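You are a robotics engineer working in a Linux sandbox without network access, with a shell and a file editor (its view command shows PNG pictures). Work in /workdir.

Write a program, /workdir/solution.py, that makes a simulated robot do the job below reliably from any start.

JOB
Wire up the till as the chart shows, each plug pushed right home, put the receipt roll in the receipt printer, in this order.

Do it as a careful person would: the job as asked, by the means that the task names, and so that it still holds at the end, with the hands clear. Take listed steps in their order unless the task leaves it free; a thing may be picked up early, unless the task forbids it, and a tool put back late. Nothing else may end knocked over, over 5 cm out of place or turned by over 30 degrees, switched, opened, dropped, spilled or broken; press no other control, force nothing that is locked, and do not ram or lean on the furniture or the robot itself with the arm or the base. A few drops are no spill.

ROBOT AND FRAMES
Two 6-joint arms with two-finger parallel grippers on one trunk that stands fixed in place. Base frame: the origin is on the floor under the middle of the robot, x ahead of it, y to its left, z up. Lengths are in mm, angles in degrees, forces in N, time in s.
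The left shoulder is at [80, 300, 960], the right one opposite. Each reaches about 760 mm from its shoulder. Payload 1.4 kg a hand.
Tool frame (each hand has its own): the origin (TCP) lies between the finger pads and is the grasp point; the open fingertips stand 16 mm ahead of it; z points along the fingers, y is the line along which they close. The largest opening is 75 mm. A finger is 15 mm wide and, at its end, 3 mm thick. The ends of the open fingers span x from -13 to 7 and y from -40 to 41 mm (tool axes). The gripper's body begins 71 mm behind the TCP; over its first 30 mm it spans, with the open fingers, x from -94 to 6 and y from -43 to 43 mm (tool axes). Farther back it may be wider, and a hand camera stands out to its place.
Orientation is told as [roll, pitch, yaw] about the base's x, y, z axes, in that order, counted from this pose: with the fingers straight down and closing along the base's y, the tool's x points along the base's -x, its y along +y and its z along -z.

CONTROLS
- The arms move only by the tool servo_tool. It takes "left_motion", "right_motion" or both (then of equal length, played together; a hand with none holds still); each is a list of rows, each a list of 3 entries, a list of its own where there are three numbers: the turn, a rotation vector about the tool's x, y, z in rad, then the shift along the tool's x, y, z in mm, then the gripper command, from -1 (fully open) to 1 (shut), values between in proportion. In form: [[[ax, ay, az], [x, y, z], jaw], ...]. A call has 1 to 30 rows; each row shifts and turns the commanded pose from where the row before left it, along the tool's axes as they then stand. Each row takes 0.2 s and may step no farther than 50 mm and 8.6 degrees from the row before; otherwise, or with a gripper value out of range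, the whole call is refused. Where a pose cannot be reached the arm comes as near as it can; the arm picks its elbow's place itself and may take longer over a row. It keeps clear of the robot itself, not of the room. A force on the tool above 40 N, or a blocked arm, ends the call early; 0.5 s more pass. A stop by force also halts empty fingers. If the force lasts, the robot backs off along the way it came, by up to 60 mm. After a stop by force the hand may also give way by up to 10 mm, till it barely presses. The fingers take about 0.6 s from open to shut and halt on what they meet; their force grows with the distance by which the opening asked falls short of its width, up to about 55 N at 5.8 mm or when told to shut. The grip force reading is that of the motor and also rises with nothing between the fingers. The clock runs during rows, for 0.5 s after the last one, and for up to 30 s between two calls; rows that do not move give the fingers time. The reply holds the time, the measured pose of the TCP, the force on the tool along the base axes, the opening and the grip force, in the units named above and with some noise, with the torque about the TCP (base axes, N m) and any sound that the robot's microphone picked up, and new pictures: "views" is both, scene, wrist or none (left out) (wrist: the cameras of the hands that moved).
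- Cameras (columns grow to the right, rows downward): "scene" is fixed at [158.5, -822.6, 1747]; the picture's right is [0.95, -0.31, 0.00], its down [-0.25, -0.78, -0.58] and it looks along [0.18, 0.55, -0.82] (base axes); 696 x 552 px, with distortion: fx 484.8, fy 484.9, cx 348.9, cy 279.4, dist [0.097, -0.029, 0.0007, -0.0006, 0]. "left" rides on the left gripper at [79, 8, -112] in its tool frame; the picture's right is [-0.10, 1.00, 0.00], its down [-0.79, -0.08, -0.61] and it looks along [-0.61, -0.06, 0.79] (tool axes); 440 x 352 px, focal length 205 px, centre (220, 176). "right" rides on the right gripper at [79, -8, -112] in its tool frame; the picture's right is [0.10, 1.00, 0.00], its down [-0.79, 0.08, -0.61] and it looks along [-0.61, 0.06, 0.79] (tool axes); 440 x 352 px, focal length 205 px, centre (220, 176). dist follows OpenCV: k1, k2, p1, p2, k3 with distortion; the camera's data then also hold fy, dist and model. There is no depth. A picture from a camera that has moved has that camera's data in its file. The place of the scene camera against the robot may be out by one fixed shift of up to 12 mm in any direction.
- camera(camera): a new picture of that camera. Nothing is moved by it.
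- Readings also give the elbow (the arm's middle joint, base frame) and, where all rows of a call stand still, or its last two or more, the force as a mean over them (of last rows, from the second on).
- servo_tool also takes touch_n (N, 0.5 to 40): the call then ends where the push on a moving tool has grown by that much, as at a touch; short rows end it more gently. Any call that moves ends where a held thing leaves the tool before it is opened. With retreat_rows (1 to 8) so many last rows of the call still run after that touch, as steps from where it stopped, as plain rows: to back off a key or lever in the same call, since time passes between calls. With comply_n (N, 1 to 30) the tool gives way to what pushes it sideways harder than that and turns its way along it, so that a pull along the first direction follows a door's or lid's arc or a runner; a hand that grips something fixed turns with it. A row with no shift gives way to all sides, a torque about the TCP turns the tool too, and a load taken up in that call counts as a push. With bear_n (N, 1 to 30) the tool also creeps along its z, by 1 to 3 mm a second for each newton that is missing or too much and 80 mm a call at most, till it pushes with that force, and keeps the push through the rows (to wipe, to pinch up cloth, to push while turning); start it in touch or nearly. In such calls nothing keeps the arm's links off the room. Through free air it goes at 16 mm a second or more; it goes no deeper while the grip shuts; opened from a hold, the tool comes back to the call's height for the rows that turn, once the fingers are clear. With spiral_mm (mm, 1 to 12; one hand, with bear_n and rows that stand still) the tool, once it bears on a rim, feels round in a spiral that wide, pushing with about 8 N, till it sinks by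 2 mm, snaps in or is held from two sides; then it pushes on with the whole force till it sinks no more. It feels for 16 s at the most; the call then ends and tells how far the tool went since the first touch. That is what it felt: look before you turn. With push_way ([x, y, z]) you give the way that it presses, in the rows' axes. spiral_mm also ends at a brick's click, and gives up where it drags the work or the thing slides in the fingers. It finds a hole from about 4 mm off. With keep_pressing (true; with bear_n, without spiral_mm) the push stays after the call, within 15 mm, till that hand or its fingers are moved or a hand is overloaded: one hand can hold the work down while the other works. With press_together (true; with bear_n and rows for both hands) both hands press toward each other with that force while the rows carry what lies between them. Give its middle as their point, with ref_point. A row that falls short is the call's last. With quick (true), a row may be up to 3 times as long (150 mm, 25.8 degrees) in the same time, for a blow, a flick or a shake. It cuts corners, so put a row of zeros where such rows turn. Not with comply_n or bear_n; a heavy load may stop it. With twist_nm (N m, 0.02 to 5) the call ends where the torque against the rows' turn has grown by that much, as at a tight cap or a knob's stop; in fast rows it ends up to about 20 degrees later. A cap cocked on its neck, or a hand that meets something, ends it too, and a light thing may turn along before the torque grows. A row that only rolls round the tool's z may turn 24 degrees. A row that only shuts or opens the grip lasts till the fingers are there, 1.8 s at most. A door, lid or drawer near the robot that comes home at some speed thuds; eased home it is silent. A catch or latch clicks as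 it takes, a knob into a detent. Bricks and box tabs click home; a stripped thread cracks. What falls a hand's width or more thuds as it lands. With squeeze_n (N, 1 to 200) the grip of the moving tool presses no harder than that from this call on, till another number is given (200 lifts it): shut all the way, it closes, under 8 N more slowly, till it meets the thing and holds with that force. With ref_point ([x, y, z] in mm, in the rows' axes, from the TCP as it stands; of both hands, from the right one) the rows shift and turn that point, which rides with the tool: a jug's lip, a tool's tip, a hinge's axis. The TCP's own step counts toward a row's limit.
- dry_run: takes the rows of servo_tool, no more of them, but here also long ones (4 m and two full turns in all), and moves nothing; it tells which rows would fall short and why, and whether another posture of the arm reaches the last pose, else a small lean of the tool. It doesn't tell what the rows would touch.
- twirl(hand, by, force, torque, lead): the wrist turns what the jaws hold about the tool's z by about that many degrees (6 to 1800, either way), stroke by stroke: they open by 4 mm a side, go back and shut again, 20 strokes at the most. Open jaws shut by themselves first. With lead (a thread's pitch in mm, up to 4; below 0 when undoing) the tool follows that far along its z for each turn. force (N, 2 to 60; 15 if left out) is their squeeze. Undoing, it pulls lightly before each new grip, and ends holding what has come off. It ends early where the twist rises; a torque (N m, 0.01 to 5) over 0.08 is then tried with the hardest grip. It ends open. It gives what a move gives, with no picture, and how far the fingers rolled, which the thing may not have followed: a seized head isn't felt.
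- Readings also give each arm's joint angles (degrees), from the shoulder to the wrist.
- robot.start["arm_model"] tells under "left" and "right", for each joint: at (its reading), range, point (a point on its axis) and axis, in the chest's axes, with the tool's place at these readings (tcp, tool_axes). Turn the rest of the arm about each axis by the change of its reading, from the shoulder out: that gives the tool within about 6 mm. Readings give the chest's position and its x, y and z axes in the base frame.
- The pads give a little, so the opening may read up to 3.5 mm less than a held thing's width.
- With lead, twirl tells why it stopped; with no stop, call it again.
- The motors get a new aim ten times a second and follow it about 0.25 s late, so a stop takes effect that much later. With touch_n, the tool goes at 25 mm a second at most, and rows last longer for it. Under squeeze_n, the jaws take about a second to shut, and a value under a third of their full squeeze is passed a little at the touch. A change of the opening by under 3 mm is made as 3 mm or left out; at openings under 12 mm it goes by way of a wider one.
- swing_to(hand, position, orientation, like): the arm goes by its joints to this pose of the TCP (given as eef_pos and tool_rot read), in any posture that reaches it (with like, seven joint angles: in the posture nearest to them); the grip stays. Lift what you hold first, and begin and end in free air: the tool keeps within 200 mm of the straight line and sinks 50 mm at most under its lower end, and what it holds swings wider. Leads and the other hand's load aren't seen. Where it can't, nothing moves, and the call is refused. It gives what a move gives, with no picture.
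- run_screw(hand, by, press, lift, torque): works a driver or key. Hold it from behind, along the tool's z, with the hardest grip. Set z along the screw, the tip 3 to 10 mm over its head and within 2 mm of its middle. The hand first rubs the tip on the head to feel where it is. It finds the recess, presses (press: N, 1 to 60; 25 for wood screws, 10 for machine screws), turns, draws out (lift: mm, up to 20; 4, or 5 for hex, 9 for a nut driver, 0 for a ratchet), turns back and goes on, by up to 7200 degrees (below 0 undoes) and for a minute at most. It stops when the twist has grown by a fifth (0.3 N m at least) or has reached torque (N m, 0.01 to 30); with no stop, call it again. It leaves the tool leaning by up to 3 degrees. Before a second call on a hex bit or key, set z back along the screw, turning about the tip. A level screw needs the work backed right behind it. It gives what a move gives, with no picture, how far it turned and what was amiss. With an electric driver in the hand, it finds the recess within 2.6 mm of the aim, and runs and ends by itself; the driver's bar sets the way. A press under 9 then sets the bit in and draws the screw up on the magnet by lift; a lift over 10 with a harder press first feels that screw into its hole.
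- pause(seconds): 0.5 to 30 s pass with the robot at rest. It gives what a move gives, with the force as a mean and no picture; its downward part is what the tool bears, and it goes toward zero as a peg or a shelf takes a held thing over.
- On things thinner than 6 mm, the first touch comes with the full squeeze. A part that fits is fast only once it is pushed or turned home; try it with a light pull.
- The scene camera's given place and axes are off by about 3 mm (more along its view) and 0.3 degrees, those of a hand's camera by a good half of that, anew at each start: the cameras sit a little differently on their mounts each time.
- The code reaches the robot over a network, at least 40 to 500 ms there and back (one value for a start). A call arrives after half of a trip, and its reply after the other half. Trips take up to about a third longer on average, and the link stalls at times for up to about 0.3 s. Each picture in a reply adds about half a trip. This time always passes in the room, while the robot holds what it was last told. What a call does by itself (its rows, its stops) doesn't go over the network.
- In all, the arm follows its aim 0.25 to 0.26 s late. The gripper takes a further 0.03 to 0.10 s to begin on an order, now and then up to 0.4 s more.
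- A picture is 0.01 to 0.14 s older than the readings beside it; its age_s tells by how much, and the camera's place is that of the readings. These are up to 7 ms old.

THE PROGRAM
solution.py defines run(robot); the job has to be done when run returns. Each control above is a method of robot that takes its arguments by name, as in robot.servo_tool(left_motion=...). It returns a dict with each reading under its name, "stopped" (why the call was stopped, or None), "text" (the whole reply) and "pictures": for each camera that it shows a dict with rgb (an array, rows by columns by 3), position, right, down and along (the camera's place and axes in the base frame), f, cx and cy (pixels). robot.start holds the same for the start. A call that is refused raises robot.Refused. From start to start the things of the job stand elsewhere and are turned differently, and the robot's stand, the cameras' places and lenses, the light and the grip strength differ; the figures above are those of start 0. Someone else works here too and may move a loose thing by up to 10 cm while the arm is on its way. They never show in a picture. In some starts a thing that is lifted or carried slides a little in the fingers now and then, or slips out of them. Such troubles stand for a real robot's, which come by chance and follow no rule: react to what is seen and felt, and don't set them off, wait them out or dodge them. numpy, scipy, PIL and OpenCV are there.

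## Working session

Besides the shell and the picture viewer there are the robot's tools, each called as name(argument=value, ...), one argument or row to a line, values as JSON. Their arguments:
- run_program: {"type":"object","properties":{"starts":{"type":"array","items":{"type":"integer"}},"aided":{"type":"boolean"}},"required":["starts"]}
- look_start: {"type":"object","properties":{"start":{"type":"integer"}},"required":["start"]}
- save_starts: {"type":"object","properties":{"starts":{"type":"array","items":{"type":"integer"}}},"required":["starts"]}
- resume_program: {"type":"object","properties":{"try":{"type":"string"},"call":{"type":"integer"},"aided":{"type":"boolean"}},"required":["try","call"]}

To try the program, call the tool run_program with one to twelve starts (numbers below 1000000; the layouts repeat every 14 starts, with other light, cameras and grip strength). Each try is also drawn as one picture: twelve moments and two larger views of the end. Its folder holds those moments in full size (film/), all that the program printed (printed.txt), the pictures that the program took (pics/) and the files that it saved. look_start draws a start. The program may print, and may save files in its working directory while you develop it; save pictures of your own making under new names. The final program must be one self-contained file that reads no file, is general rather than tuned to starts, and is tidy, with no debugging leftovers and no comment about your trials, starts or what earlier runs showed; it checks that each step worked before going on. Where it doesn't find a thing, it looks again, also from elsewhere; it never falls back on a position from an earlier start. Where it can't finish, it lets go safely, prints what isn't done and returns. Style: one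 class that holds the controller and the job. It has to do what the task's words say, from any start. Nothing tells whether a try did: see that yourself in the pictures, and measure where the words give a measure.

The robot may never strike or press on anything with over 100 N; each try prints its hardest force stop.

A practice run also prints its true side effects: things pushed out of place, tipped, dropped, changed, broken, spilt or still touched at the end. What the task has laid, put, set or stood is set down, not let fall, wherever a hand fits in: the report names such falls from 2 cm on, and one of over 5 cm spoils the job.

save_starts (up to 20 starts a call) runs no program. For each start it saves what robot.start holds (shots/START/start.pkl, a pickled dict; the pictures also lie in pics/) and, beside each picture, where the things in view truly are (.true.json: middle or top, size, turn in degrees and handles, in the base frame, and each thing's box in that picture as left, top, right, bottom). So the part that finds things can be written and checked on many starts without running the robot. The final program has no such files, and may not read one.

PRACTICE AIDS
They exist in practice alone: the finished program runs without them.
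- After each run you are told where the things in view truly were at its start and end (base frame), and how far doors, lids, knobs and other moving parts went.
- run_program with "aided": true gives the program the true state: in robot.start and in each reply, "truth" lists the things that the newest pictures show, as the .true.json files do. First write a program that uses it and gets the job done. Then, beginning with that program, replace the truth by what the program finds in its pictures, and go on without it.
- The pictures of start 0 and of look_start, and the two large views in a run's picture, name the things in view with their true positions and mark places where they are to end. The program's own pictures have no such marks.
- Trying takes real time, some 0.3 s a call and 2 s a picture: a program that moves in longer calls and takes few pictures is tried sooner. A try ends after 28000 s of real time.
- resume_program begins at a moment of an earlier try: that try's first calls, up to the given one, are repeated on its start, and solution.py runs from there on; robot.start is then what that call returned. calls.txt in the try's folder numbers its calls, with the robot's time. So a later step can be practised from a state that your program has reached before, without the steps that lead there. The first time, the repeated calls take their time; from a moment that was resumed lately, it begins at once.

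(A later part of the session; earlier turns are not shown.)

```bash
cd /workdir; sed -n 420,840p src/f_job.py
```

```text
        """Lift a loose lead clear of the others and lay it so that its far end is easy to take next.

        The best side for that is the right, where no leads hang yet. Gives the socket for the held end:
        this one, unless the far end is much better off with the lead the other way round, or this way has failed."""
        plug, rated = arm.held, []
        far = loose_plug(plug.kind, None, 0.5, fresh=False)
        self.plugs = [other for other in self.plugs if other.kind != plug.kind or other is plug]
        firsts = [socket] + [fellow(socket)] * (self.seat_cost(arm, fellow(socket), plug.kind, self.in_hand(arm)) is not None)
        for first, side, x, slack in product(firsts, (1, -1), (-135, -150, -110, -162, -185), (0, 50, 100)):
            place = lying(plug.kind, x, SOCKETS[first][1][1] + side * (325 + 0.55 * x - slack), side * 70)
            litter = sum(100 * self.litter_at(far, place, np.r_[-40:41:8], np.r_[-wide:wide + 1:3]) for wide in (21, 39))
            cost = (abs(x + 135) / 8 + 5 * max(0, -170 - x) + 1.2 * slack + litter + 60 * self.under_loop(place[:3, 3])
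                    + 150 * (side > 0) + 110 * ((first != socket) != (self.setbacks[plug.kind] > 1)))
            rated.append((cost, first, place))
        for _, first, far.pose in sorted(rated, key=lambda item: item[0]):
            second = fellow(first) if self.in_reach(fellow(first)) else first
            way = self.plan_grip(far, far.pose, second) and self.laying_way(arm, first, far.pose)
            if way:
                self.plugs.append(far)
                arm.parked = False
                self.follow(arm, way[:3], 25)
                self.drive(arm, [], still=12)  # the lead stops swinging
                self.follow(arm, way[3:], 18)
                return first
        return socket

    # ------------------------------------------------------------ plugging in

    def nose(self, arm):
        """Where the tip of the held plug's nose is."""
        return tip_of(arm.held.kind, self.hand(arm) @ self.in_hand(arm))

    def seating(self, arm, socket, depth, offset=(0, 0)):
        """The hand's pose with the held plug's nose so deep in a socket."""
        play = -SIDE_PLAY * np.sin(np.radians(self.bearing(arm, SOCKETS[socket][1])))
        return seated(socket, depth, np.add(offset, (play, 0)), arm.held.cant) @ inverse(self.in_hand(arm))

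    def take_bearings(self, arm, socket, before, afresh):
        """Look from a pose before a socket; if no mark shows there, look from higher up as well.

        To begin afresh is to forget what was measured by one mark alone, and look from higher up first."""
        if afresh:
            self.fixes = [fix for fix in self.fixes if fix.marks > 1] or self.fixes
            self.calibrate()
        if afresh or not self.look(arm).marks:
            for aside in (0, -35, 35):
                with suppress(Setback):
                    self.travel(arm, self.seating(arm, socket, -55, (aside, 55)), 0)
                    if self.look(arm).marks > 1:
                        break
            self.travel(arm, before, 0)
            self.look(arm)

    def choose_cant(self, arm, socket):
        """Pitch the held plug against its socket as little as gives the hand room and reach to push it home."""
        for cant in (0, 2, -2, 4, -4):
            arm.held.cant = cant
            home = self.seating(arm, socket, None)
            if self.joints_for(arm, home, arm.joints) is not None and self.clearances(arm, [home], arm.width)[0] > 3.5:
                return
        raise Setback(f"a {arm.held.kind} plug sits askew in the fingers")

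    def plug_in(self, arm, socket):
        """Carry the held plug to a socket, line it up by sight and push it home."""
        plug, binds = arm.held, 0
        before = self.stand_off(arm, socket, self.in_hand(arm))
        if before is None:
            raise Setback(f"a {plug.kind} plug sits askew in the fingers")
        self.travel(arm, before, max(SOCKETS[socket][1][2] + 25, 95), self.slack_pull(arm))
        for misses, offset in enumerate([(0, 0.5)] * 3 + [(1.2, 1.5), (-1.2, -0.5), (-1.2, 1.5), (1.2, -0.5)]):
            self.take_bearings(arm, socket, before, afresh=misses == 2)
            self.settle(arm, self.seating(arm, socket, -10, (0, -2)), AHEAD, 3, 2)
            self.look(arm)
            self.choose_cant(arm, socket)
            self.settle(arm, self.seating(arm, socket, -4, offset), AHEAD, 2, 2)
            self.look(arm)
            self.settle(arm, self.seating(arm, socket, 0, offset), AHEAD, 1.3, 5, beyond=3.5, force=3)
            touch = self.nose(arm)[0]
            if self.push_home(arm, socket, offset):
                return
            if self.nose(arm)[0] < touch + 1.5:
                ray = plug.gripped[:3, 3] / np.linalg.norm(plug.gripped[:3, 3])
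                plug.gripped = shifted(plug.gripped, -0.7 * self.nose(arm)[0] * ray)
            else:
                binds += 1
            plug.known = False
            self.draw_back(arm)
            self.follow(arm, [before], 12)
            if binds == 2:
                break
        raise Setback(f"a {plug.kind} plug did not go into the {socket} socket")

    def push_home(self, arm, socket, offset=(0, 0)):
        """Push with growing force until the plug snaps in or sticks part way, and let go; False if it does not go in."""
        plug, first = arm.held, self.nose(arm)[0]
        for force in PUSHES:
            self.press(arm, self.seating(arm, socket, self.nose(arm)[0] + 2.5, offset), force)
            plug.home = self.reply["text"].rfind("snap") > self.reply["text"].rfind("pop")
            depth, *aside = self.nose(arm) - SOCKETS[socket][1]
            if plug.home:
                if self.reply["stopped"]:  # the hand has backed off, and may have taken the plug along
                    self.press(arm, self.seating(arm, socket, depth + 2.5, offset), PUSHES[1])
                break
            if np.hypot(*aside) > 4.5 or (force[0] > 20 and depth < first + 1.5):
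                return False
            if force[0] > 26 and depth > PLUG[plug.kind][4] + 5:
                break  # the fingers have met the device's face
        if not plug.home and depth < first + 4:
            return False
        plug.socket, plug.pose = socket, seated(socket)
        self.litter[plug.kind][:] = 0
        self.let_go(arm)
        return True

    def draw_back(self, arm):
        """Pull the held plug straight off the nearest socket, no harder than needed."""
        socket, pops = min(SOCKETS, key=lambda name: np.linalg.norm(SOCKETS[name][1] - self.nose(arm))), self.pops
        for force in (2, 5, 9, 14, 20, 26):
            depth, *aside = self.nose(arm) - SOCKETS[socket][1]
            if depth > -4 and np.hypot(*aside) < 25:
                self.press(arm, self.seating(arm, socket, depth - 6, aside if force == 2 else (0, 0.5)), -force * AHEAD)
        self.pops = pops
        if depth > -15 and np.hypot(*aside) < 25:
            self.follow(arm, [self.seating(arm, socket, -25, (0, 3))], 8)

    def inspect(self, plug, view):
        """How far a plug stands out of its socket in this view; infinite if it is not seen there."""
        home = seated(plug.socket)
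        fit = best_fit(fit_outline(view, shifted(home, -out * AHEAD), plug.kind, spread(2.5, 0.7, 0.5, 1, 1.5, 1.5), (4, 2.5, 1.5))
                       for out in (0, 4, 8))
        return home[0, 3] - fit.pose[0, 3] if fit.share > 0.4 else np.inf

    def stands_out(self, plug):
        """How far a plug stands out of its socket; if it seems to, it is looked at from other sides too."""
        outs, place = [], plug.pose[:3, 3]
        for (_, arm), (yaw, tilt) in product(self.arms_for(place), INSPECTIONS):
            pose = frame(place + euler(yaw=yaw) @ [-60, 0, 0] + [0, 0, 85], hand_axes(yaw, tilt))
            if self.clearances(arm, [pose], 50)[0] > 12 and self.reaches(arm, [pose]):
                self.turn_to(arm)
                arm.opening = 50
                self.travel(arm, pose, 160)
                outs.append(self.inspect(plug, self.look(arm)))
                if outs[-1] < HOME_WITHIN or len(outs) == 3:
                    break
        return min(outs, default=0)

    def take_seated(self, plug, bound_for):
        """Grip a plug that sits in a socket, so as to push it home in that or another; gives the arm that has it."""
        known, socket, plug.socket = self.plugs, plug.socket, None
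        try:
            plan = self.plan_grip(plug, plug.pose, bound_for)
            if not plan:
                raise Setback(f"the plug in the {socket} socket cannot be gripped")
            self.pick(plan[1], plug, plan[2])
        except Setback:
            self.plugs, plug.socket, plug.pose = known, socket, seated(socket)
            raise
        return plan[1]

    def check_plugs(self):
        """Look whether the plugs are home. Each has snapped in, so unless one was heard to come out, it takes a clear gap."""
        pops = self.pops
        for plug in sorted((plug for plug in self.plugs if plug.home), key=lambda plug: -plug.pose[1, 3]):
            out = self.stands_out(plug)
            plug.home = out < HOME_WITHIN or not (pops or CLEAR_GAP < out < np.inf)
        self.pops -= pops

    def reseat(self, plug):
        """Grip a plug anew that is not right home, and push it in; forget it if it can be neither seen nor gripped."""
        socket, out = plug.socket, self.stands_out(plug)
        self.setbacks[socket] += 0.5
        plug.pose = shifted(seated(socket), -AHEAD * (out if out < np.inf else 3))
        try:
            arm = self.take_seated(plug, socket)
        except Setback:
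            self.plugs = [other for other in self.plugs if other is not plug or out < np.inf]
            raise
        if not self.push_home(arm, socket):
            self.draw_back(arm)
            self.plug_in(arm, socket)

    def lay_anew(self, plug):
        """Pull out a lead whose free end cannot be had, lay it out afresh and plug it in again."""
        socket, arm = plug.socket, self.take_seated(plug, plug.socket)
        self.draw_back(arm)
        self.plug_in(arm, self.lay_out(arm, socket))

    def move_over(self, plug, socket):
        """Take a plug by its corners, which only a socket lets the fingers do, and move it to another socket."""
        origin, arm = plug.socket, self.take_seated(plug, socket)
        plug.known = True  # the socket has placed it in the fingers more exactly than a picture would
        self.draw_back(arm)
        try:
            self.plug_in(arm, socket)
        except Setback:
            self.plug_in(arm, origin)
            raise

    # ------------------------------------------------------------ the wiring, step by step

    def choose_order(self):
        """Change the order of the leads where the arms stand awkwardly to the devices."""
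        holds = [self.holds(arm, "receipt printer", lying("yellow", -150, 0, 0)) for arm in self.arms if arm.ready]
        if all(grip.tilt < 30 for _, grip in sum(holds, [])):
            self.order[:2] = "white", "yellow"  # a hand that comes straight down passes inside the white loop
        if not self.in_reach("scanner"):
            self.order[3:] = "blue", "green"  # that leaves a socket free for a stopover

    def open_sockets(self):
        """The sockets with no plug home in them, in the order to serve them: lead by lead, and the lower one first."""
        sockets = set(SOCKETS) - {plug.socket for plug in self.plugs if plug.home}
        return sorted(sockets, key=lambda name: (self.order.index(SOCKETS[name][0]), SOCKETS[name][1][2]))

    def stopover(self, socket):
        """The nearest free socket of the same shape, where a plug can be taken afresh for one that is out of reach."""
        colour, place, _ = SOCKETS[socket]
        alike = [name for name in self.open_sockets() if HOLE[SOCKETS[name][0]] == HOLE[colour] and self.in_reach(name)]
        return min(alike, key=lambda name: np.linalg.norm(SOCKETS[name][1] - place), default=None)

    def advance(self, socket, target):
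        """Bring a loose plug for a socket to the target socket, or nearer to that; False if none can be had."""
        plans = [(self.plan_grip(plug, plug.pose, target), plug) for plug in self.loose_ends(SOCKETS[socket][0])]
        plans.sort(key=lambda item: item[0][0] if item[0] else 50 + 40 * self.under_loop(item[1].pose[:3, 3]))
        (plan, plug), plugs = plans[0], [plug for _, plug in plans]
        if self.review(plug):
            return True
        both_loose = self.anchor(plug) is None
        if not both_loose and self.under_loop(plug.pose[:3, 3] - 30 * AHEAD) == 1 and self.setbacks[plug.kind] < 2:
            return False  # lifted from there, it might hook the lead that hangs over it
        cornered = [plug for plug in plugs if plug.pose[0, 3] > -50 and both_loose and not plan]
        moves = [lambda: self.shift(plugs, target), lambda: any(map(self.rake, cornered))][::-1 if self.boldness == 1 else 1]
        if not (plan and (is_plain(plan[2]) or self.boldness)) and any(move() for move in moves):
            self.setbacks[socket] += 0.5
            return True
        if plan:
            _, arm, grip = plan
            self.pick(arm, plug, grip)
            self.plug_in(arm, self.lay_out(arm, target) if both_loose else target)
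        return bool(plan)

    def work_on(self, socket):
        """Take the next step toward having a plug in this socket."""
        colour, place, _ = SOCKETS[socket]
        fast, target = [plug for plug in self.plugs if plug.kind == colour and plug.socket], socket
        for plug in fast:
            if plug.socket == socket or not (plug.home or len(fast) == 2):
                return self.reseat(plug)
        if not self.in_reach(socket):
            target = self.stopover(socket) if fast else fellow(socket)
            if len(fast) == 2 or not target:
                return self.move_over(min(fast, key=lambda plug: distance(plug.pose, seated(socket))), socket)
        stuck = fast and self.setbacks[socket] > 5 * (1 + self.setbacks[colour])
        if stuck or not (self.search(lambda: self.loose_ends(colour), place) and self.advance(socket, target)):
            self.plugs = [plug for plug in self.plugs if plug.socket or plug.kind != colour]
            if not fast:
                raise Setback(f"no {colour} plug is within reach")
            self.setbacks.update([colour, socket])
            self.lay_anew(fast[0])

    def attempt(self, name, step, *arguments):
        """Try a step, and tell whether it went through; after setbacks its choices are varied, boldly by turns."""
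        setbacks = int(self.setbacks[name])
        self.boldness = setbacks and 1 + (setbacks - 1) % 3
        try:
            step(*arguments)
        except (Setback, np.linalg.LinAlgError) as setback:
            self.setbacks[name] += 1
            self.recover(setback)
            return False
        return True

    def recover(self, setback):
        """After a setback, leave the hands empty and off the table."""
        print(f"Setback: {setback}.")
        for arm in self.arms:
            for step in [self.unload] * 4 + [self.let_go]:
                with suppress(Setback):
                    step(arm)
                    break

    def unload(self, arm):
        """Set down what is still in a hand, and take the hand off the table."""
        thing = arm.held
        if thing and arm.width < 2.5:
            thing.pose, arm.held = shifted(thing.pose, (self.hand(arm) - thing.pose)[:3, 3] * [1, 1, 0]), None
            self.roll = None if thing is self.roll else self.roll
        if not arm.held:
            if self.hand(arm)[2, 3] < 60:
                self.let_go(arm)
            return
        thing.width = arm.width
        if thing is self.roll:
            self.set_roll_down(arm, thing.pose)
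        else:
            self.draw_back(arm)
            anchored = self.anchor(thing) is not None and is_loose(thing.pose)
            places = self.free_places(thing, thing.pose if anchored else self.hand(arm) @ self.in_hand(arm))
            self.lay_down(arm, places, 90 * (abs(self.in_hand(arm)[1, 1]) < 0.7))

    def wire_up(self):
        """Serve the sockets one by one; the plugs are checked at the end, and when one may have come out."""
        checked = False
        while True:
            sockets = [socket for socket in self.open_sockets() if self.setbacks[socket] < PATIENCE]
            if (self.pops or not (sockets or checked)) and self.setbacks["check"] < PATIENCE:
                checked = self.attempt("check", self.check_plugs)
            elif sockets:
                checked = False
                self.setbacks[sockets[0]] += 0.1
                self.attempt(sockets[0], self.work_on, sockets[0])
            else:
                return

    # ------------------------------------------------------------ the roll

    def roll_landing(self, arm, in_hand, place):
        """The hand's pose that lays the roll at a place, or None if the arm cannot do that."""
        for skew, tilt in product((0, 180), (22, 35, 10, 45, 0)):
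            axes = hand_axes(heading(place) + skew, tilt)
            hand = frame(place[:3, 3] - axes @ in_hand[:3, 3], axes)
            if self.reaches(arm, [hand, shifted(hand, [0, 0, 80])]):
                return hand

    def plan_roll_grip(self):
        """The arm and the grip with which to take the roll by its end faces."""
        pose = self.roll.pose
        for (_, arm), skew, tilt in product(self.arms_for(pose[:3, 3], BAY), (0, 180), (22, 35, 10, 0)):
            grip = Grip(tilt, 0, skew, FULL_OPENING - ROLL_WIDTH, 0, 5)
            hand = grip_pose("roll", pose, grip)
            if (self.clearances(arm, [hand], FULL_OPENING, boxes=self.obstacles(arm, with_roll=False))[0] > 3
                    and self.reaches(arm, [hand, self.hover(hand)])
                    and self.roll_landing(arm, clamped(hand, pose), frame(BAY)) is not None):
                return arm, grip
        self.roll = None
        raise Setback("the roll lies out of reach")

    def take_roll(self):
        """Grip the roll, after a look that tells whether it is still there; gives the arm that has it."""
        roll, (arm, grip) = self.roll, self.plan_roll_grip()
        self.turn_to(arm)
        arm.opening = FULL_OPENING
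        self.travel(arm, self.hover(grip_pose("roll", roll.pose, grip)), 140)
        for height in (35, 0):
            view, self.roll = self.look(arm), None
            fit = fit_outline(view, roll.pose, "roll", spread(5, 5, 2, 0.5, 0.5, 6), (9, 5, 3, 2))
            if fit.share < 0.4 or distance(fit.pose, roll.pose) > 15:
                self.note_table(view)
                raise Setback("the roll is not where it was")
            self.roll, roll.pose = roll, fit.pose
            self.follow(arm, [shifted(grip_pose("roll", roll.pose, grip), [0, 0, height + 10])], 12)
            self.settle(arm, shifted(grip_pose("roll", roll.pose, grip), [0, 0, height]), DOWN, 3, 2)
        self.set_jaws(arm, 0, squeeze_n=25)
        if abs(arm.width - ROLL_WIDTH) > 5:
            self.roll = None
            raise Setback("the fingers missed the roll")
        self.note_grip(arm, roll)
        return arm

    def set_roll_down(self, arm, place):
        """Carry the held roll over a place, lower it until it lies there, and let go."""
        def landing(height):
            hand = self.roll_landing(arm, self.in_hand(arm), place)
            if hand is None:
                raise Setback("the roll's place is out of reach")
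            return shifted(hand, [0, 0, height])

        self.travel(arm, landing(55), 125)
        self.look(arm)
        self.settle(arm, landing(45), DOWN, 3, 3)
        self.look(arm)
        self.follow(arm, [landing(10)], 10)
        self.follow(arm, [landing(-4)], 4)
        self.let_go(arm, 10)

    def check_bay(self):
        """Look whether the roll lies in the printer."""
        for (_, arm), tilt in product(self.arms_for(BAY), (22, 35, 45)):
            pose = frame(BAY + [-15, 0, 75], hand_axes(0, tilt))
            if self.reaches(arm, [pose]):
                self.turn_to(arm)
                arm.opening = FULL_OPENING
                self.travel(arm, pose, 135)
                view = self.look(arm)
                fit = best_fit(fit_outline(view, frame(BAY + [x, 0, 0]), "roll", spread(5, 8, 2, 0.5, 0.5, 8), (9, 5, 3, 2))
                               for x in (0, -10, 10))
                if fit.share > 0.45 and (abs(fit.pose[:3, 3] - BAY) < [20, 30, 12]).all():
                    self.roll_loaded = True
                    return
        self.roll = None
        raise Setback("the roll is not in the printer")

    def load_roll(self):
        if self.search(lambda: self.roll, BAY):
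            self.set_roll_down(self.take_roll(), frame(BAY))
        self.check_bay()

    # ------------------------------------------------------------ the whole job

    def run(self):
        self.attempt("till", self.find_till)
        if any(arm.ready for arm in self.arms):
            self.choose_order()
            self.attempt("search", self.search, lambda: len(self.plugs) == len(SOCKETS))
            self.wire_up()
            while not (self.open_sockets() or self.roll_loaded) and self.setbacks["roll"] < PATIENCE:
                self.attempt("roll", self.load_roll)
            if self.pops:
                self.wire_up()
            for arm in self.arms * 2:
                self.attempt("park", self.park, arm)
        wired = [plug.socket for plug in self.plugs if plug.home and SOCKETS[plug.socket][0] == plug.kind]
        undone = [f"the {socket} socket lacks its plug" for socket in SOCKETS if socket not in wired]
        undone += [] if self.roll_loaded else ["the roll is not in the printer"]
        print("Not done: " + "; ".join(undone) + "." if undone else "The till is wired up and the roll is in the printer.")


def run(robot):
    TillJob(robot).run()
```

```bash
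cd /workdir; cat src/a_model.py
```

```text
"""Wire up the till as its chart shows, then put the receipt roll in the printer.

Lengths are in mm. Poses are 4 x 4 matrices, given in the till's frame unless named otherwise:
its origin is on the table under the till's POWER socket, x points into the devices, y to the
left and z up. A plug's own x points along its nose, from the middle of its body.
"""
from collections import Counter, namedtuple
from contextlib import suppress
from itertools import islice, product
from types import SimpleNamespace

import cv2
import numpy as np
from scipy.linalg import block_diag
from scipy.spatial.transform import Rotation
from scipy.special import ndtr

# ---------------------------------------------------------------- what the things are like

TABLE_HEIGHT, TABLE_FRONT = 740.0, -240.0
LIGHT, DARK = (170, 175, 175), (42, 43, 47)
PAINT = {"white": (225, 225, 220), "yellow": (225, 185, 25), "red": (185, 40, 40),
         "green": (35, 130, 60), "blue": (38, 88, 195)}
HOLE = {"white": (5.5, 5.5), "yellow": (12.8, 8.8), "red": (12.8, 8.8), "green": (13, 5.4), "blue": (13, 5.4)}

# The chart joins the two sockets of each colour. Name: colour, place, shade of the face.
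SOCKETS = {
    "till POWER": ("white", np.array([0, -0.4, 103]), LIGHT),
    "till PRINTER": ("yellow", np.array([0, -50.2, 103]), LIGHT),
    "till DRAWER": ("red", np.array([0, -100, 103]), LIGHT),
    "till CARDS": ("green", np.array([0, -149.8, 103]), LIGHT),
    "till SCANNER": ("blue", np.array([0, -199.6, 103]), LIGHT),
    "power supply": ("white", np.array([0, 235, 30]), DARK),
    "receipt printer": ("yellow", np.array([0, 130, 40]), DARK),
    "cash drawer": ("red", np.array([0, -160, 40]), DARK),
    "card reader": ("green", np.array([0, -305, 40]), LIGHT),
    "scanner": ("blue", np.array([0, -415, 40]), DARK),
}

# Outer boxes of the bolted-down devices: low corner, high corner, shade.
DEVICES = {
    "power supply": ((0, 200, 0), (110, 270, 58), DARK),
    "receipt printer": ((0, 72, 0), (160, 188, 74), DARK),
    "cash drawer": ((0, -240, 0), (330, 40, 80), DARK),
    "till": ((0, -235, 80), (135, 35, 146), LIGHT),
    "card reader": ((0, -342, 0), (125, -266, 68), LIGHT),
    "scanner": ((0, -458, 0), (90, -372, 80), DARK),
    "scanner's head": ((15, -458, 80), (90, -372, 150), DARK),
}
# The screen and the chart, the power supply's switch, the wall, and the table less a skin that fingertips may touch.
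BACKGROUND = [((200, -240, 0), (500, 500, 450)), ((5, 270, 15), (40, 303, 45)),
              ((-300, 490, -740), (500, 900, 900)), ((TABLE_FRONT, -900, -99), (500, 490, -5))]

# A plug's body: length, width, height and edge radius; then the length of its nose.
PLUG = {"white": (32, 13, 13, 2.0, 9), "yellow": (32, 16, 14, 2.0, 12), "red": (32, 16, 14, 2.0, 12),
        "green": (31, 17, 11, 1.5, 8.5), "blue": (31, 17, 11, 1.5, 8.5)}
SLEEVE, LEAD_LENGTH = 11.0, 300.0
ROLL_RADIUS, ROLL_WIDTH = 23.5, 57.0
BAY = np.array([54.0, 130.3, 63.5])  # the middle of a roll that lies in the printer

# ---------------------------------------------------------------- what the hand is like

# Corners of a finger in the tool frame, with y counted outward from its inner face.
FINGER = np.array([(7.5, 0, 14.5), (0, 0, 16.3), (-17, 0, 1), (-45, 0, -40), (-58, 0, -70), (14, 0, -70),
                   (7.5, 3, 14.5), (0, 3, 16.3), (14, 22, -70), (14, 22, -55), (-58, 22, -70)], float)
PAD = np.array([2.0, 0.0, 8.0])  # the middle of the patch with which the fingertips hold a plug
GRIPPER_ROW = 236  # a hand camera's picture shows only the gripper from this row on
FULL_OPENING, WRIST_RADIUS = 75.0, 68.0
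ARMS_APART = 140.0  # the least distance between the middle lines of the two arms
# Boxes in the base frame round the slab that bears the arms, and round their feet.
TRUNK = np.array([((-80, -435, 770), (157, 435, 845)), ((45, 265, 845), (115, 335, 1000)), ((45, -335, 845), (115, -265, 1000))])

# How far off these may be: the till's first guessed pose; then, for each arm, its joints' zeros,
# its stand and its camera's mount. What is left of a joint's error drifts with posture, or is play.
ERROR_SPREAD = np.array([25, 25, 1.5, 0.1, 0.1, 5] + 2 * ([3] * 6 + [1.5] * 3 + [1.5] * 3 + [0.25] * 3))
DRIFT, PLAY = 0.25, 0.12

# ---------------------------------------------------------------- geometry

FINGERS_DOWN = np.diag([-1.0, 1.0, -1.0])


def frame(position=(0, 0, 0), axes=np.eye(3)):
    pose = np.eye(4)
    pose[:3, :3], pose[:3, 3] = axes, position
    return pose


def inverse(pose):
    return frame(-pose[:3, 3] @ pose[:3, :3], pose[:3, :3].T)


def carry(pose, points):
    return np.asarray(points) @ pose[:3, :3].T + pose[:3, 3]


def shifted(pose, shift):
    return frame(pose[:3, 3] + shift, pose[:3, :3])


def turn(vector):
    """The rotation matrix of a rotation vector in radians."""
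    return cv2.Rodrigues(np.array(vector, float))[0]


def turn_vector(axes):
    return Rotation.from_matrix(axes).as_rotvec()


def euler(roll=0.0, pitch=0.0, yaw=0.0):
    return Rotation.from_euler("xyz", [roll, pitch, yaw], degrees=True).as_matrix()


def heading(pose):
    return np.degrees(np.arctan2(pose[1, 0], pose[0, 0]))


def distance(pose, other):
    return np.linalg.norm(pose[:3, 3] - other[:3, 3])


def nudged(pose, step):
    """The pose shifted by step[:3] and turned about its origin by step[3:] degrees."""
    return frame(pose[:3, 3] + step[:3], turn(np.radians(step[3:])) @ pose[:3, :3])


def difference(goal, pose):
    """The step that nudges pose onto goal."""
    return np.r_[goal[:3, 3] - pose[:3, 3], np.degrees(turn_vector(goal[:3, :3] @ pose[:3, :3].T))]


def between(start, goal, shift, angle):
    """Evenly spaced poses after start up to goal, at most shift mm and angle degrees apart."""
    step = difference(goal, start)
    count = max(1, int(np.ceil(max(np.linalg.norm(step[:3]) / shift, np.linalg.norm(step[3:]) / angle))))
    return [nudged(start, step * (i + 1) / count) for i in range(count)]


def spread(*deviations):
    """The covariance of independent errors."""
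    return np.diag(np.square(deviations, dtype=float))


def lattice(*axes):
    return np.stack(np.meshgrid(*axes, indexing="ij"), -1).astype(float)


def box_distance(points, low, high):
    """Signed distance of the points from a box."""
    outside = np.maximum(np.subtract(low, points), np.subtract(points, high))
    return np.linalg.norm(np.maximum(outside, 0), axis=-1) + np.minimum(outside.max(-1), 0)


def linkage(arm, joints):
    """The tool's pose in the base frame at these joint angles, with each joint's axis and a point on it."""
    axes, shift, hinges, points = np.eye(3), np.zeros(3), [], []
    for axis, point, angle in zip(arm.axes, arm.points, np.radians(joints - arm.zero)):
        hinges.append(axes @ axis)
        points.append(axes @ point + shift)
        step = turn(axis * angle)
        shift, axes = shift + axes @ (point - step @ point), axes @ step
    return frame(shift, axes) @ arm.tool, np.array(hinges), np.array(points)


def skeleton(arm, joints):
    """The tool's pose, and points along the upper arm, the forearm, the wrist and the hand, in the base frame."""
    tool, _, points = linkage(arm, joints)
    corners = np.vstack([points[1:5], carry(tool, (-43, 0, -100))])
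    return tool, np.linspace(corners[:-1], corners[1:], 8, axis=1)


def forward(arm, joints):
    """The tool's pose at these joint angles, and its change with each angle (per degree)."""
    pose, hinges, points = linkage(arm, joints)
    return pose, np.vstack([np.radians(np.cross(hinges, pose[:3, 3] - points)).T, hinges.T])


def solve_joints(arm, goal, joints, limits=(-360, 360)):
    """Joint angles near the given ones for a tool pose in the base frame, and the miss that remains."""
    scale = np.array([1, 1, 1, 3, 3, 3.0])
    for _ in range(25):
        pose, jacobian = forward(arm, joints)
        miss, jacobian = difference(goal, pose) * scale, jacobian * scale[:, None]
        if np.abs(miss).max() < 0.003:
            break
        step = np.linalg.solve(jacobian.T @ jacobian + 0.01 * np.eye(6), jacobian.T @ miss)
        joints = np.clip(joints + step * min(1, 25 / np.abs(step).max()), *limits)
    return joints, np.linalg.norm(miss)


def hand_axes(yaw=0.0, tilt=0.0, lean=0.0):
    """The hand's axes with its fingers tilted forward, then leant to the left, then turned."""
    return euler(lean, 0, yaw) @ euler(pitch=-tilt) @ FINGERS_DOWN


def finger_corners(opening):
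    """The corners of the two fingers in the tool frame."""
    return np.array([(FINGER + [0, opening / 2, 0]) * [1, side, 1] for side in (1, -1)])


def hand_balls(opening):
    """Centres and radii of balls that outline the hand, with its wrist and its camera, in the tool frame."""
    corners = finger_corners(opening)
    edges = [np.linspace(corners[:, a], corners[:, b], 6)
             for a, b in ((2, 3), (3, 4), (0, 5), (6, 9), (7, 10), (1, 2), (8, 10))]
    body = lattice(np.linspace(-94, 10, 9), np.linspace(-46, 46, 3), [-71, -101])
    rack = lattice(np.linspace(-94, -76, 5), [-30, 0, 30], [-51])
    points = np.vstack([np.reshape(part, (-1, 3)) for part in (edges, body, rack)])
    round_parts = [(-43, 0, -130, 36), (-43, 0, -170, 45), (-43, 0, -235, 48),
                   (82, 0, -116, 24), (55, 0, -114, 10), (30, 0, -114, 10)]
    return np.vstack([np.c_[points, np.zeros(len(points))], round_parts])


def ball_distance(pose, balls, boxes):
    """The least distance between some balls, given in the frame of this pose, and some boxes."""
    return (box_distance(carry(pose, balls[:, :3])[:, None], boxes[:, 0], boxes[:, 1]) - balls[:, 3:]).min()


def roll_of(pose):
    """How far a plug is tipped about its length, from -90 to 90 degrees."""
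    return (np.degrees(np.arctan2(pose[2, 1], pose[2, 2])) + 90) % 180 - 90


def on_side(pose):
    return abs(roll_of(pose)) > 55


def girth(kind, pose):
    """How wide and how high a plug or the roll is as it lies at this pose."""
    if kind == "roll":
        return ROLL_WIDTH, 2 * ROLL_RADIUS
    return PLUG[kind][2:0:-1] if on_side(pose) else PLUG[kind][1:3]


def lying(kind, x, y, yaw, roll=0.0):
    """The pose of a plug on the table."""
    axes, (_, width, height, radius, _) = euler(roll, 0, yaw), PLUG[kind]
    return frame((x, y, abs(axes[2, 1:]) @ [width / 2 - radius, height / 2 - radius] + radius), axes)


def is_loose(pose):
    """Whether a plug lies on the table, rather than sits in a socket."""
    return pose[2, 3] < 25


def grip_pose(kind, pose, grip):
    """The hand's pose for a grip on a plug or the roll at this pose.

    On the table, the fingertips go right down, and as far to one side of the plug as to the other."""
    axes = euler(yaw=heading(pose)) @ hand_axes(grip.skew, grip.tilt, grip.lean)
    hand = frame(carry(pose, (grip.slide, 0, 0)) - axes @ PAD, axes)
    if kind == "roll" or not is_loose(pose):
        return shifted(hand, [0, 0, grip.lift])
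    aside = euler(yaw=heading(pose) + grip.skew)[:, 1] * (FINGER[1] - PAD)[2] * np.sin(np.radians(grip.lean))
    lowest = carry(hand, finger_corners(girth(kind, pose)[0] + grip.room))[..., 2].min()
    table = max(-0.5, pose[2, 3] - lying(kind, 0, 0, 0, roll_of(pose))[2, 3])
    return shifted(hand, [0, 0, table + grip.lift - lowest] - aside)


def clamped(hand, pose):
    """How a thing at this pose sits in the tool frame once the fingers have shut on it; a loose plug lines up."""
    held = inverse(hand) @ pose
    across = held[:3, 1 + abs(held[1, 1:3]).argmax()]
    swing = np.cross(across * np.sign(across[1]), [0, 1, 0]) * is_loose(pose)
    return frame(held[:3, 3] * [1, 0, 1], turn(swing / np.sinc(np.arcsin(np.linalg.norm(swing)) / np.pi)) @ held[:3, :3])


def breadth(kind, held):
    """How far apart the fingers stand on a plug that sits like this in the tool frame."""
    _, width, height, radius, _ = PLUG[kind]
    return abs(held[1, 1:3]) @ [width - 2 * radius, height - 2 * radius] + 2 * radius


def tip_of(kind, pose):
    """The tip of the nose of a plug at this pose."""
    length, _, _, _, nose = PLUG[kind]
    return carry(pose, (length / 2 + nose, 0, 0))


def seated(socket, depth=None, offset=(0, 0), pitch=0.0):
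    """The pose of a plug that is home in a socket, or has its nose so deep in it and that far off it in y and z."""
    colour, place, _ = SOCKETS[socket]
    length, _, _, _, nose = PLUG[colour]
    return frame(place + [nose if depth is None else depth, *offset], euler(pitch=pitch)) @ frame((-length / 2 - nose, 0, 0))


def loop_of(colour):
    """The box round a lead that hangs between its two sockets."""
    low, high = sorted(place[1] for paint, place, _ in SOCKETS.values() if paint == colour)
    return np.array([(-45 - 0.45 * np.sqrt(LEAD_LENGTH ** 2 - (high - low) ** 2), low - 35, -20), (0, high + 35, 105)])
```

```bash
cd /workdir; cat src/e_core.py
```

```text
# ---------------------------------------------------------------- the robot and its job

JOINTS = [0, 1, 3, 4, 5, 6]  # the readings that belong to real joints
SLACK = np.array([0.3, 1.05, 0.9, 0.85, 0.7, 0.68])  # degrees a joint trails its aim, through friction
STIFFNESS = np.array([80.0, 80.0, 80.0, 10.0, 10.0, 10.0])  # N m per rad
SPARE = np.array([[6, 6, 22, 6, 6, 6], [6, 6, 10, 6, 6, 6]])  # degrees that a planned posture keeps from the joints' limits
SIDE_PLAY = 1.5  # mm by which the hand swings on unread when an arm that reaches sideways pushes ahead
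STILL = 4  # rows that let an arm come to rest
AHEAD, DOWN = np.array([1.0, 0, 0]), np.array([0, 0, -1.0])

ORDER = ["yellow", "white", "red", "green", "blue"]  # it keeps each low socket free of hanging leads until it has its plug
# The pushes that drive a plug home, in N: ever harder, and to one side or another to free it where it binds.
PUSHES = np.array([(8, 0, 0), (15, 0, 0), (21, 0, 0), (25, 0, -2), (28, 0, -4), (29, 0, 3), (30, 3, -1), (31, -3, -1)], float)
PUSHING_ELBOW, PICKING_ELBOW = 45, 38  # degrees that the elbow has to stay bent for a push, and for a grip
HANGING = 340.0  # the height of the top of a lead whose other end just clears the table
INSPECTIONS = (0, 25), (25, 25), (-25, 25), (45, 25), (-45, 40), (-30, 50), (-60, 40)  # yaw and tilt to look at a plug
HOME_WITHIN, CLEAR_GAP = 1.7, 3.5  # mm that a plug may seem to stand out: when it is home, and when its lead pulls it askew
PATIENCE = 15  # setbacks at one step before it is given up

# How the hand is turned against a thing, how much wider the fingers stand than it, and where on it they land.
Grip = namedtuple("Grip", "tilt lean skew room slide lift")

# Ways to hold a plug for a socket, as (tilt, lean, slide). A later group serves where the arm can use none before it:
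# a very steep one for a socket close to the trunk, leaning ones for a socket far to the side.
HOLDS = [[*product((43, 48.5, 35), [0], (-3, -7, -10, 1)), (27, 0, -10), (27, 0, -13), (20, 0, -13)],
         [(14, 0, -15)],
         [*product((48.5, 55), (30, -30), (-3, -7))]]
BY_THE_CORD = -45  # the slide of a grip on the cord behind a plug


class Setback(Exception):
    """A step did not work."""


def loose_plug(colour, pose, share, fresh):
    """The record of a plug on the table: share tells how well it was seen, fresh that nothing has moved since."""
    return SimpleNamespace(kind=colour, pose=pose, share=share, fresh=fresh, socket=None, home=False)


def is_plain(grip):
    return abs(grip.lean) < 5


def fellow(socket):
    """The socket at the other end of this one's lead."""
    return next(name for name in SOCKETS if name != socket and SOCKETS[name][0] == SOCKETS[socket][0])


def tool_reading(reply, name):
    return frame(reply[name + "_eef_pos"], euler(*reply[name + "_tool_rot"]) @ FINGERS_DOWN)


class TillJob:
    def __init__(self, robot):
        self.robot, self.reply = robot, robot.start
        self.pops = 0  # how often a plug was heard to come out unmeant, since they were last checked
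        self.arms = [self.make_arm(name, first) for name, first in (("left", 6), ("right", 21))]
        self.take(robot.start)
        for arm in self.arms:
            arm.aim = arm.rest = arm.joints
        self.rough = self.till = np.eye(4)  # the till in the base frame: first guess and best estimate
        self.errors, self.fixes, self.fit = np.zeros(len(ERROR_SPREAD)), [], None
        self.order, self.plugs, self.roll, self.roll_loaded = list(ORDER), [], None, False
        self.setbacks, self.boldness, self.dice = Counter(), 0, np.random.default_rng(0)
        self.litter = {kind: np.zeros(TABLE_GRID.shape[:2], np.float32) for kind in (*PAINT, "felt")}
        self.litter["edge"] = (TABLE_GRID[..., 0] < TABLE_FRONT + 2).astype(np.float32)  # a finger would catch on it

    def make_arm(self, name, first):
        start = self.robot.start
        model, chest = start["arm_model"][name], np.array(start["chest position"])
        axes, limits = np.array(model["axis"])[JOINTS], np.array(model["range"])[JOINTS].T
        limits[0, 2] = max(limits[0, 2], 10)  # the elbow is never quite stretched
        arm = SimpleNamespace(
            name=name, side=1 if name == "left" else -1, axes=axes / np.linalg.norm(axes, axis=1)[:, None],
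            points=np.array(model["point"])[JOINTS] + chest, zero=np.array(model["at"])[JOINTS],
            limits=limits, tool=frame(model["tcp"] + chest, Rotation.from_matrix(np.transpose(model["tool_axes"])).as_matrix()),
            joints=np.array(start[name + "_joint angles"])[JOINTS],
            errors=slice(first, first + 15), travel=0.0, opening=FULL_OPENING, width=FULL_OPENING, held=None,
            table=np.array([-0.2, 0.15]), ready=False, parked=False)
        arm.mount = inverse(tool_reading(start, name)) @ make_view(start["pictures"][name]).pose
        return arm

    def other(self, arm):
        return self.arms[arm is self.arms[0]]

    # ------------------------------------------------------------ where the hands truly are

    def model(self, arm, joints, drift=0):
        """The hand's and its camera's pose, and how the camera's changes with the errors and the joints."""
        offsets, stand, mount = np.split(self.errors[arm.errors], [6, 9])
        tool, jacobian = forward(arm, joints + offsets + drift)
        hand = inverse(self.till) @ shifted(tool, stand)
        camera = hand @ nudged(arm.mount, mount)

        def at_camera(axes, pivot):
            change = np.kron(np.eye(2), axes)
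            change[:3, 3:] = np.radians(np.cross(axes.T, camera[:3, 3] - pivot)).T
            return change

        by_joints = at_camera(self.till[:3, :3].T, hand[:3, 3]) @ jacobian
        by_errors = np.zeros((6, len(self.errors)))
        by_errors[:, :6] = -at_camera(self.till[:3, :3].T, 0)
        by_errors[:, arm.errors] = np.hstack([by_joints, -by_errors[:, :3], np.kron(np.eye(2), hand[:3, :3])])
        return hand, camera, by_errors, by_joints

    def likeness(self, arm, joints, travel):
        """Covariance of the joints' leftover error in this posture with that at each fix."""
        apart = np.linalg.norm([fix.joints - joints for fix in self.fixes], axis=1)
        since = np.abs([fix.travel - travel for fix in self.fixes])
        return ([fix.arm is arm for fix in self.fixes]
                * (DRIFT ** 2 * np.exp(-(apart / 50) ** 2 / 2) + PLAY ** 2 * np.exp(-since / 15)))

    def calibrate(self):
        """Fit the till's place and the arms' errors to all camera poses measured so far."""
        self.fixes = self.fixes[-120:]
        likeness = np.kron([self.likeness(fix.arm, fix.joints, fix.travel) for fix in self.fixes], np.ones((6, 6)))
        for _ in range(3 if len(self.fixes) < 12 else 1):
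            _, cameras, by_errors, by_joints = zip(*(self.model(fix.arm, fix.joints) for fix in self.fixes))
            misses = np.concatenate([difference(fix.pose, camera) for fix, camera in zip(self.fixes, cameras)])
            by_errors, by_joints = np.vstack(by_errors), np.vstack(by_joints)
            trust = np.linalg.inv((by_errors * ERROR_SPREAD ** 2) @ by_errors.T + likeness * (by_joints @ by_joints.T)
                                  + block_diag(*(fix.noise for fix in self.fixes)))
            weights = trust @ (misses + by_errors @ self.errors)
            self.errors = ERROR_SPREAD ** 2 * (weights @ by_errors)
            self.till = nudged(self.rough, self.errors[:6])
        self.fit = SimpleNamespace(by_errors=by_errors, by_joints=by_joints, trust=trust, weights=weights)

    def drift(self, arm, joints):
        if not self.fixes:
            return np.zeros(6)
        travel = arm.travel + np.linalg.norm(joints - arm.joints)
        return np.repeat(self.likeness(arm, joints, travel), 6) * self.fit.weights @ self.fit.by_joints

    def hand(self, arm, joints=None):
        joints = arm.joints if joints is None else joints
        return self.model(arm, joints, self.drift(arm, joints))[0]

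    def joints_for(self, arm, pose, near=None, spare=SPARE):
        """The joint readings at which the hand is truly at this pose, or None if it is out of reach."""
        offsets, stand, _ = np.split(self.errors[arm.errors], [6, 9])
        goal, (low, high) = shifted(self.till @ pose, -stand), arm.limits + np.multiply([[1], [-1]], spare)
        if near is None:
            wrist = carry(goal, [-43, 0, -240]) - arm.points[0]
            near = np.clip([-arm.side * np.degrees(np.arctan2(wrist[1], wrist[0])), 25, 90, 30, 90, 0] - offsets, low, high)
        joints, miss = solve_joints(arm, goal, near + offsets, offsets + [np.minimum(low, near - 1), np.maximum(high, near + 1)])
        return None if miss > 0.5 else joints - offsets - self.drift(arm, joints - offsets)

    def look(self, arm):
        """Take a picture with a hand's camera; the sockets in it improve the calibration."""
        self.drive(arm, [], still=1, views="wrist")
        view = make_view(self.reply["pictures"][arm.name])
        view.hand, view.pose, by_errors, by_joints = self.model(arm, arm.joints, self.drift(arm, arm.joints))
        view.table = arm.table
        if arm.held and not arm.held.known:
            self.sight_held(view, arm.held)
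        self.mask_gripper(view, arm)
        unmarked = view.free.copy()
        for thing in filter(None, self.plugs + [self.roll]):
            pose = view.pose @ thing.in_camera if thing is arm.held else thing.pose
            if carry(inverse(view.pose), pose[:3, 3])[2] > 60:
                for part in parts_of(thing.kind):
                    cover(view.free, project(view, carry(pose, part)), 1 if thing is arm.held else 2)
        covariance = ((by_errors * ERROR_SPREAD ** 2) @ by_errors.T + (DRIFT ** 2 + PLAY ** 2) * by_joints @ by_joints.T
                      + spread(0.3, 0.3, 0.3, 0.1, 0.1, 0.1))
        if self.fixes:
            shared = ((by_errors * ERROR_SPREAD ** 2) @ self.fit.by_errors.T
                      + by_joints @ self.fit.by_joints.T * np.repeat(self.likeness(arm, arm.joints, arm.travel), 6))
            covariance -= shared @ self.fit.trust @ shared.T
        view.marks, pose, noise = track(view, covariance)
        if view.marks:
            self.fixes.append(SimpleNamespace(arm=arm, joints=arm.joints, travel=arm.travel,
                                              pose=pose, noise=noise, marks=view.marks))
            self.calibrate()
            view.hand, view.pose, _, _ = self.model(arm, arm.joints, self.drift(arm, arm.joints))
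        view.free, view.mount = unmarked, inverse(view.hand) @ view.pose
        hue = table_hue(view)
        view.table = arm.table = arm.table if hue is None else hue
        return view

    @staticmethod
    def sight_held(view, thing):
        """Measure how a thing sits in the fingers, as the median of its last three sightings."""
        view.free[GRIPPER_ROW:] = 0
        loose = spread(4, 2, 4, 0.5, 0.5, 0.5) if thing.kind == "roll" else spread(1, 3, 3, 0.5, 5, 0.5)
        gripped = view.pose @ thing.gripped
        fit = best_fit(fit_outline(view, gripped @ frame(shift), thing.kind, loose, (6, 3, 2, 1.5), TINT_AT_SOCKETS)
                       for shift in ((0, 0, 0), (0, -3, 0), (0, 3, 0), (0, 0, -4), (0, 0, 4)))
        if fit.share > 0.4:
            thing.sightings.append(difference(inverse(gripped) @ fit.pose, np.eye(4)))
        if thing.sightings:
            thing.in_camera = thing.gripped @ nudged(np.eye(4), np.median(thing.sightings[-3:], 0))

    @staticmethod
    def mask_gripper(view, arm):
        """Mask the fingers; a thing between them tells more closely where they are."""
        view.free[GRIPPER_ROW:] = 0
        middle, margin = ((arm.mount @ arm.held.in_camera)[1, 3], 2) if arm.held else (0, 5)
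        for finger in finger_corners(arm.width):
            cover(view.free, project(view, finger + [0, middle, 0], arm.mount), margin)

    def in_hand(self, arm):
        """The pose of the held thing in the tool frame."""
        return nudged(arm.mount, self.errors[arm.errors][9:]) @ arm.held.in_camera

    # ------------------------------------------------------------ moving

    def take(self, reply):
        """Note the readings of a reply."""
        self.reply = reply
        self.pops += "heard: pop" in reply["text"]
        for arm in self.arms:
            rounded = np.array(reply[arm.name + "_joint angles"])[JOINTS]
            joints = solve_joints(arm, tool_reading(reply, arm.name), rounded)[0]
            arm.travel += max(0.0, np.linalg.norm(joints - arm.joints) - 0.15)
            arm.joints, arm.width = joints, reply[arm.name + "_width"]

    def drive(self, arm, aims, still=STILL, **options):
        """Lead the joints' aims through these values; False if the robot stopped on the way."""
        jaw, rows, aims = 1 - 2 * arm.opening / FULL_OPENING, [], list(aims) or [arm.aim]
        pose = forward(arm, arm.aim)[0]
        for aim in aims + aims[-1:] * (still - 1):
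            for step in between(pose, forward(arm, aim)[0], 45, 8):
                move, pose = inverse(pose) @ step, step
                rows.append([turn_vector(move[:3, :3]).tolist(), move[:3, 3].tolist(), jaw])
        arm.aim = aims[-1]
        for first in range(0, len(rows), 30):
            try:
                self.take(self.robot.servo_tool(**{arm.name + "_motion": rows[first:first + 30]}, **options))
            except self.robot.Refused as refusal:
                arm.aim = arm.joints
                raise Setback(f"a move was refused ({refusal})") from refusal
            if self.reply["stopped"] or "commanded pose" in self.reply["text"] or "out of reach" in self.reply["text"]:
                self.restart_aim(arm)
                break
        if arm.held and arm.width < arm.held.width - 4:
            raise Setback(f"the {arm.held.kind} slipped out of the fingers")
        return arm.aim is aims[-1]

    def restart_aim(self, arm):
        """After a call that ended early, make the arm's aim the pose where it stands."""
        ending = self.reply
        if "commanded pose" not in ending["text"]:
            with suppress(self.robot.Refused):
                self.take(self.robot.swing_to(hand=arm.name, position=ending[arm.name + "_eef_pos"],
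                                              orientation=ending[arm.name + "_tool_rot"], like=ending[arm.name + "_joint angles"]))
        arm.aim, self.reply = arm.joints, ending

    def follow(self, arm, poses, pace=30.0):
        """Move the hand through these poses at pace mm a row, leading each joint by its slack.

        Where a joint lands short, its aim is taken to lie a little short too."""
        pose, joints, lead, aims = self.hand(arm), arm.joints, np.clip(arm.aim - arm.joints, -SLACK, SLACK), []
        for goal in poses:
            for pose in between(pose, goal, pace, pace / 5):
                following = self.joints_for(arm, pose, joints, 1)
                if following is None or np.abs(following - joints).max() > 30:
                    raise Setback("a pose is out of reach")
                change, joints = following - joints, following
                lead = np.where(abs(change) > 0.03, np.sign(change) * SLACK, lead)
                aims.append(joints + lead)
        if not self.drive(arm, aims):
            raise Setback(f"the arm was stopped ({self.reply['stopped'] or 'out of reach'})")
        arm.aim = arm.aim - 0.3 * np.clip(joints - arm.joints, -2, 2) * (abs(change) > 0.2)

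    def joint_step(self, arm, joints, step):
        """The change of the joints that nudges the hand by a small step."""
        jacobian = forward(arm, joints)[1]
        step = np.kron(np.eye(2), self.till[:3, :3]) @ step
        return np.linalg.solve(jacobian.T @ jacobian + 1e-3 * np.eye(6), jacobian.T @ step)

    def give(self, arm, joints, force, point):
        """How far each joint's aim has to lead for a force on a point of the tool frame."""
        tool, jacobian = forward(arm, joints)
        force = self.till[:3, :3] @ force
        load = np.r_[np.degrees(force), np.cross(tool[:3, :3] @ point, force)]
        return np.degrees(load @ jacobian / 1000 / STIFFNESS)

    def stance(self, arm, goal, way):
        """The joints at a goal, and their change for each mm along way."""
        joints = self.joints_for(arm, goal, arm.joints, 1)
        if joints is None:
            raise Setback("a pose is out of reach")
        return joints, self.joint_step(arm, joints, np.r_[way, 0, 0, 0])

    def settle(self, arm, goal, way, within, tries, beyond=0.0, force=0.0):
        """Run up to a pose along way, again and again, until the hand lands within so many mm of it.

        Every joint arrives from the same side each time. With beyond, the run is aimed so much farther,
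        to end in touch, and then leans on with the force; only the miss across the way counts."""
        for _ in range(tries):
            joints, advance = self.stance(arm, shifted(goal, way * beyond), way)
            lead, back = np.copysign(SLACK, advance), np.copysign(np.maximum(abs(advance) * (7 + 1.5 * beyond), 0.2), advance)
            aims = [joints - back - 1.3 * lead] * 2 + [joints - back + 0.3 * lead]
            aims += [joints + lead - back * share for share in (0.75, 0.5, 0.25, 0, 0)]
            if force:
                lean = self.give(arm, joints, force * way, tip_of(arm.held.kind, self.in_hand(arm)))
                aims += [aims[-1] + lean / 2, aims[-1] + lean]
            if not self.drive(arm, aims):
                raise Setback(f"the arm was stopped ({self.reply['stopped'] or 'out of reach'})")
            miss = difference(goal, self.hand(arm))
            if beyond:
                miss = np.r_[miss[:3] - way * (miss[:3] @ way), 0, 0, 0]
            arm.aim = arm.aim - 0.5 * np.clip(self.joint_step(arm, joints, miss), -2, 2)
            if np.linalg.norm(miss) < within:
                return

    def press(self, arm, goal, force):
        """Push toward a pose with a pulse of this force, keeping the soft wrist straight."""
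        size = np.linalg.norm(force)
        joints, advance = self.stance(arm, goal, force / size)
        ramp = np.r_[min(2.5, size / 4):size:4.5] / size
        lean = self.give(arm, joints, force, tip_of(arm.held.kind, self.in_hand(arm)))
        self.drive(arm, joints + np.copysign(SLACK, advance) + np.outer(np.r_[ramp, 1, 1, 1, ramp[::-1]], lean))

    def set_jaws(self, arm, opening, **options):
        """Open or shut the fingers; a stop by force halts them, and then they are told again."""
        arm.opening = opening
        for _ in range(3):
            if self.drive(arm, [], still=6, **options):
                return

    # ------------------------------------------------------------ finding a way

    def obstacles(self, arm, with_roll=True):
        """Boxes round what this arm's hand has to keep clear of."""
        boxes = [box[:2] for box in DEVICES.values()] + BACKGROUND
        boxes += [SOCKETS[plug.socket][1] + np.array([(-42, -9, -7), (0, 9, 7)]) for plug in self.plugs if plug.socket]
        other = self.other(arm)
        bodies = [(carry(self.hand(other, other.rest), hand_balls(20)[:, :3]), 40)]
        if with_roll and self.roll and self.roll is not arm.held:
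            bodies.append((carry(self.roll.pose, parts_of("roll")[0]), 1))
        return np.array(boxes + [(points.min(0) - margin, points.max(0) + margin) for points, margin in bodies])

    def clearances(self, arm, poses, opening, load=np.zeros((0, 3)), boxes=None):
        """The distance of the hand and its load from the obstacles, at each of these poses."""
        balls = np.vstack([hand_balls(opening), np.c_[load, np.zeros(len(load))]])
        boxes = self.obstacles(arm) if boxes is None else boxes
        return np.array([ball_distance(pose, balls, boxes) for pose in poses])

    def reaches(self, arm, poses, joints=None, margin=25.0):
        """Whether the arm can pass through these poses, without a jump of its joints and with its links clear."""
        lows, highs = np.transpose([box[:2] for box in DEVICES.values()], (1, 0, 2))
        other, balls = self.other(arm), hand_balls(25)
        resting = skeleton(other, other.rest)[1].reshape(-1, 1, 1, 3)
        for pose in poses:
            before, joints = joints, self.joints_for(arm, pose, joints)
            if joints is None or (before is not None and np.abs(joints - before).max() > 30):
                return False
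            tool, links = skeleton(arm, joints)
            if (box_distance(carry(pose @ inverse(tool), links[2])[:, None], lows, highs).min() < WRIST_RADIUS
                    or ball_distance(tool, balls, TRUNK) < 11 + margin / 2.5
                    or np.linalg.norm(links - resting, axis=-1).min() < ARMS_APART + margin):
                return False
        return True

    def crossings(self, arm, start, goal):
        """Ways from one pose to another: straight, by way of an easy posture, and as the joints would go."""
        middle = (start[:3, 3] + goal[:3, 3]) / 2
        ways = [[start, goal], [start, frame(middle, hand_axes(self.bearing(arm, middle), 25)), goal]]
        ends = [self.joints_for(arm, start, arm.joints), self.joints_for(arm, goal)]
        if ends[0] is not None and ends[1] is not None:
            ways.append([start, *(self.hand(arm, joints) for joints in np.linspace(*ends, 7)[1:-1]), goal])
        return ways

    def travel(self, arm, goal, height=150.0, pull=(0, 0, 0)):
        """Take the hand to a pose by a short free way that crosses at about this height or more.

        pull shifts the top of the first rise, so that a lead in the hand stays slack."""
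        start, opening = self.hand(arm), max(arm.width, arm.opening)
        load = carry(self.in_hand(arm), np.vstack(parts_of(arm.held.kind))) if arm.held else np.zeros((0, 3))
        ends = self.clearances(arm, [start, goal], opening, load)
        ways = []
        for rise, back, share in product((0, 45, 90, -25), (1000, -70, -130), (1, 0)[:1 + np.any(pull)]):
            up, over = (shifted(pose, [min(0, back - pose[0, 3]), 0, max(0, height + rise - pose[2, 3])])
                        for pose in (shifted(start, np.multiply(pull, share)), goal))
            flat = [self.joints_for(arm, pose) is None for pose in (up, over)]  # at full stretch the hand cannot rise
            for crossing in self.crossings(arm, start if flat[0] else up, goal if flat[1] else over):
                stops = [start, *crossing, goal]
                way = [pose for a, b in zip(stops, stops[1:]) for pose in between(a, b, 30, 6)]
                ways.append((len(way) + 10 * (1 - share) + 25 * (rise < 0) + 8 * (len(crossing) > 3) + 60 * sum(flat), way))
        boxes, rated = self.obstacles(arm), []
        for length, way in sorted(ways, key=lambda item: item[0]):
            if rated and length > min(rated)[0]:
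                break
            apart = np.linalg.norm([[pose[:3, 3] - end[:3, 3] for end in (start, goal)] for pose in way], axis=2)
            wanted = np.minimum((ends - 2 + 0.1 * apart).min(1), 18)
            lack = (wanted - self.clearances(arm, way, opening, load, boxes)).max()
            if lack < 10 and self.reaches(arm, way, arm.joints, 0):
                rated.append((length + 4 * max(lack, 0), len(rated), way))
        if not rated:
            if start[2, 3] < 230 and not arm.held:
                self.follow(arm, [shifted(start, [-15, 0, 40])], 12)
            raise Setback("there is no free way")
        arm.parked = False
        self.follow(arm, min(rated)[2])

    def bearing(self, arm, point):
        """The direction of a point from the arm's shoulder."""
        way = point - carry(inverse(self.till), arm.points[0])
        return np.degrees(np.arctan2(way[1], way[0]))

    def park(self, arm):
        """Draw an arm back to its own side."""
        for out in (580, 460, 380, 320, 260):
            pose = inverse(self.till) @ frame((280, arm.side * out, TABLE_HEIGHT + 200), FINGERS_DOWN)
            joints = self.joints_for(arm, pose)
            if not arm.parked and joints is not None and self.clearances(arm, [pose], 20)[0] > 20:
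                self.travel(arm, pose, 170)
                arm.parked, arm.rest = True, joints

    def turn_to(self, arm):
        """Make room for this arm to work; if the other cannot go back, keep clear of it where it is."""
        other = self.other(arm)
        try:
            self.park(other)
        except Setback:
            other.rest = other.joints
```

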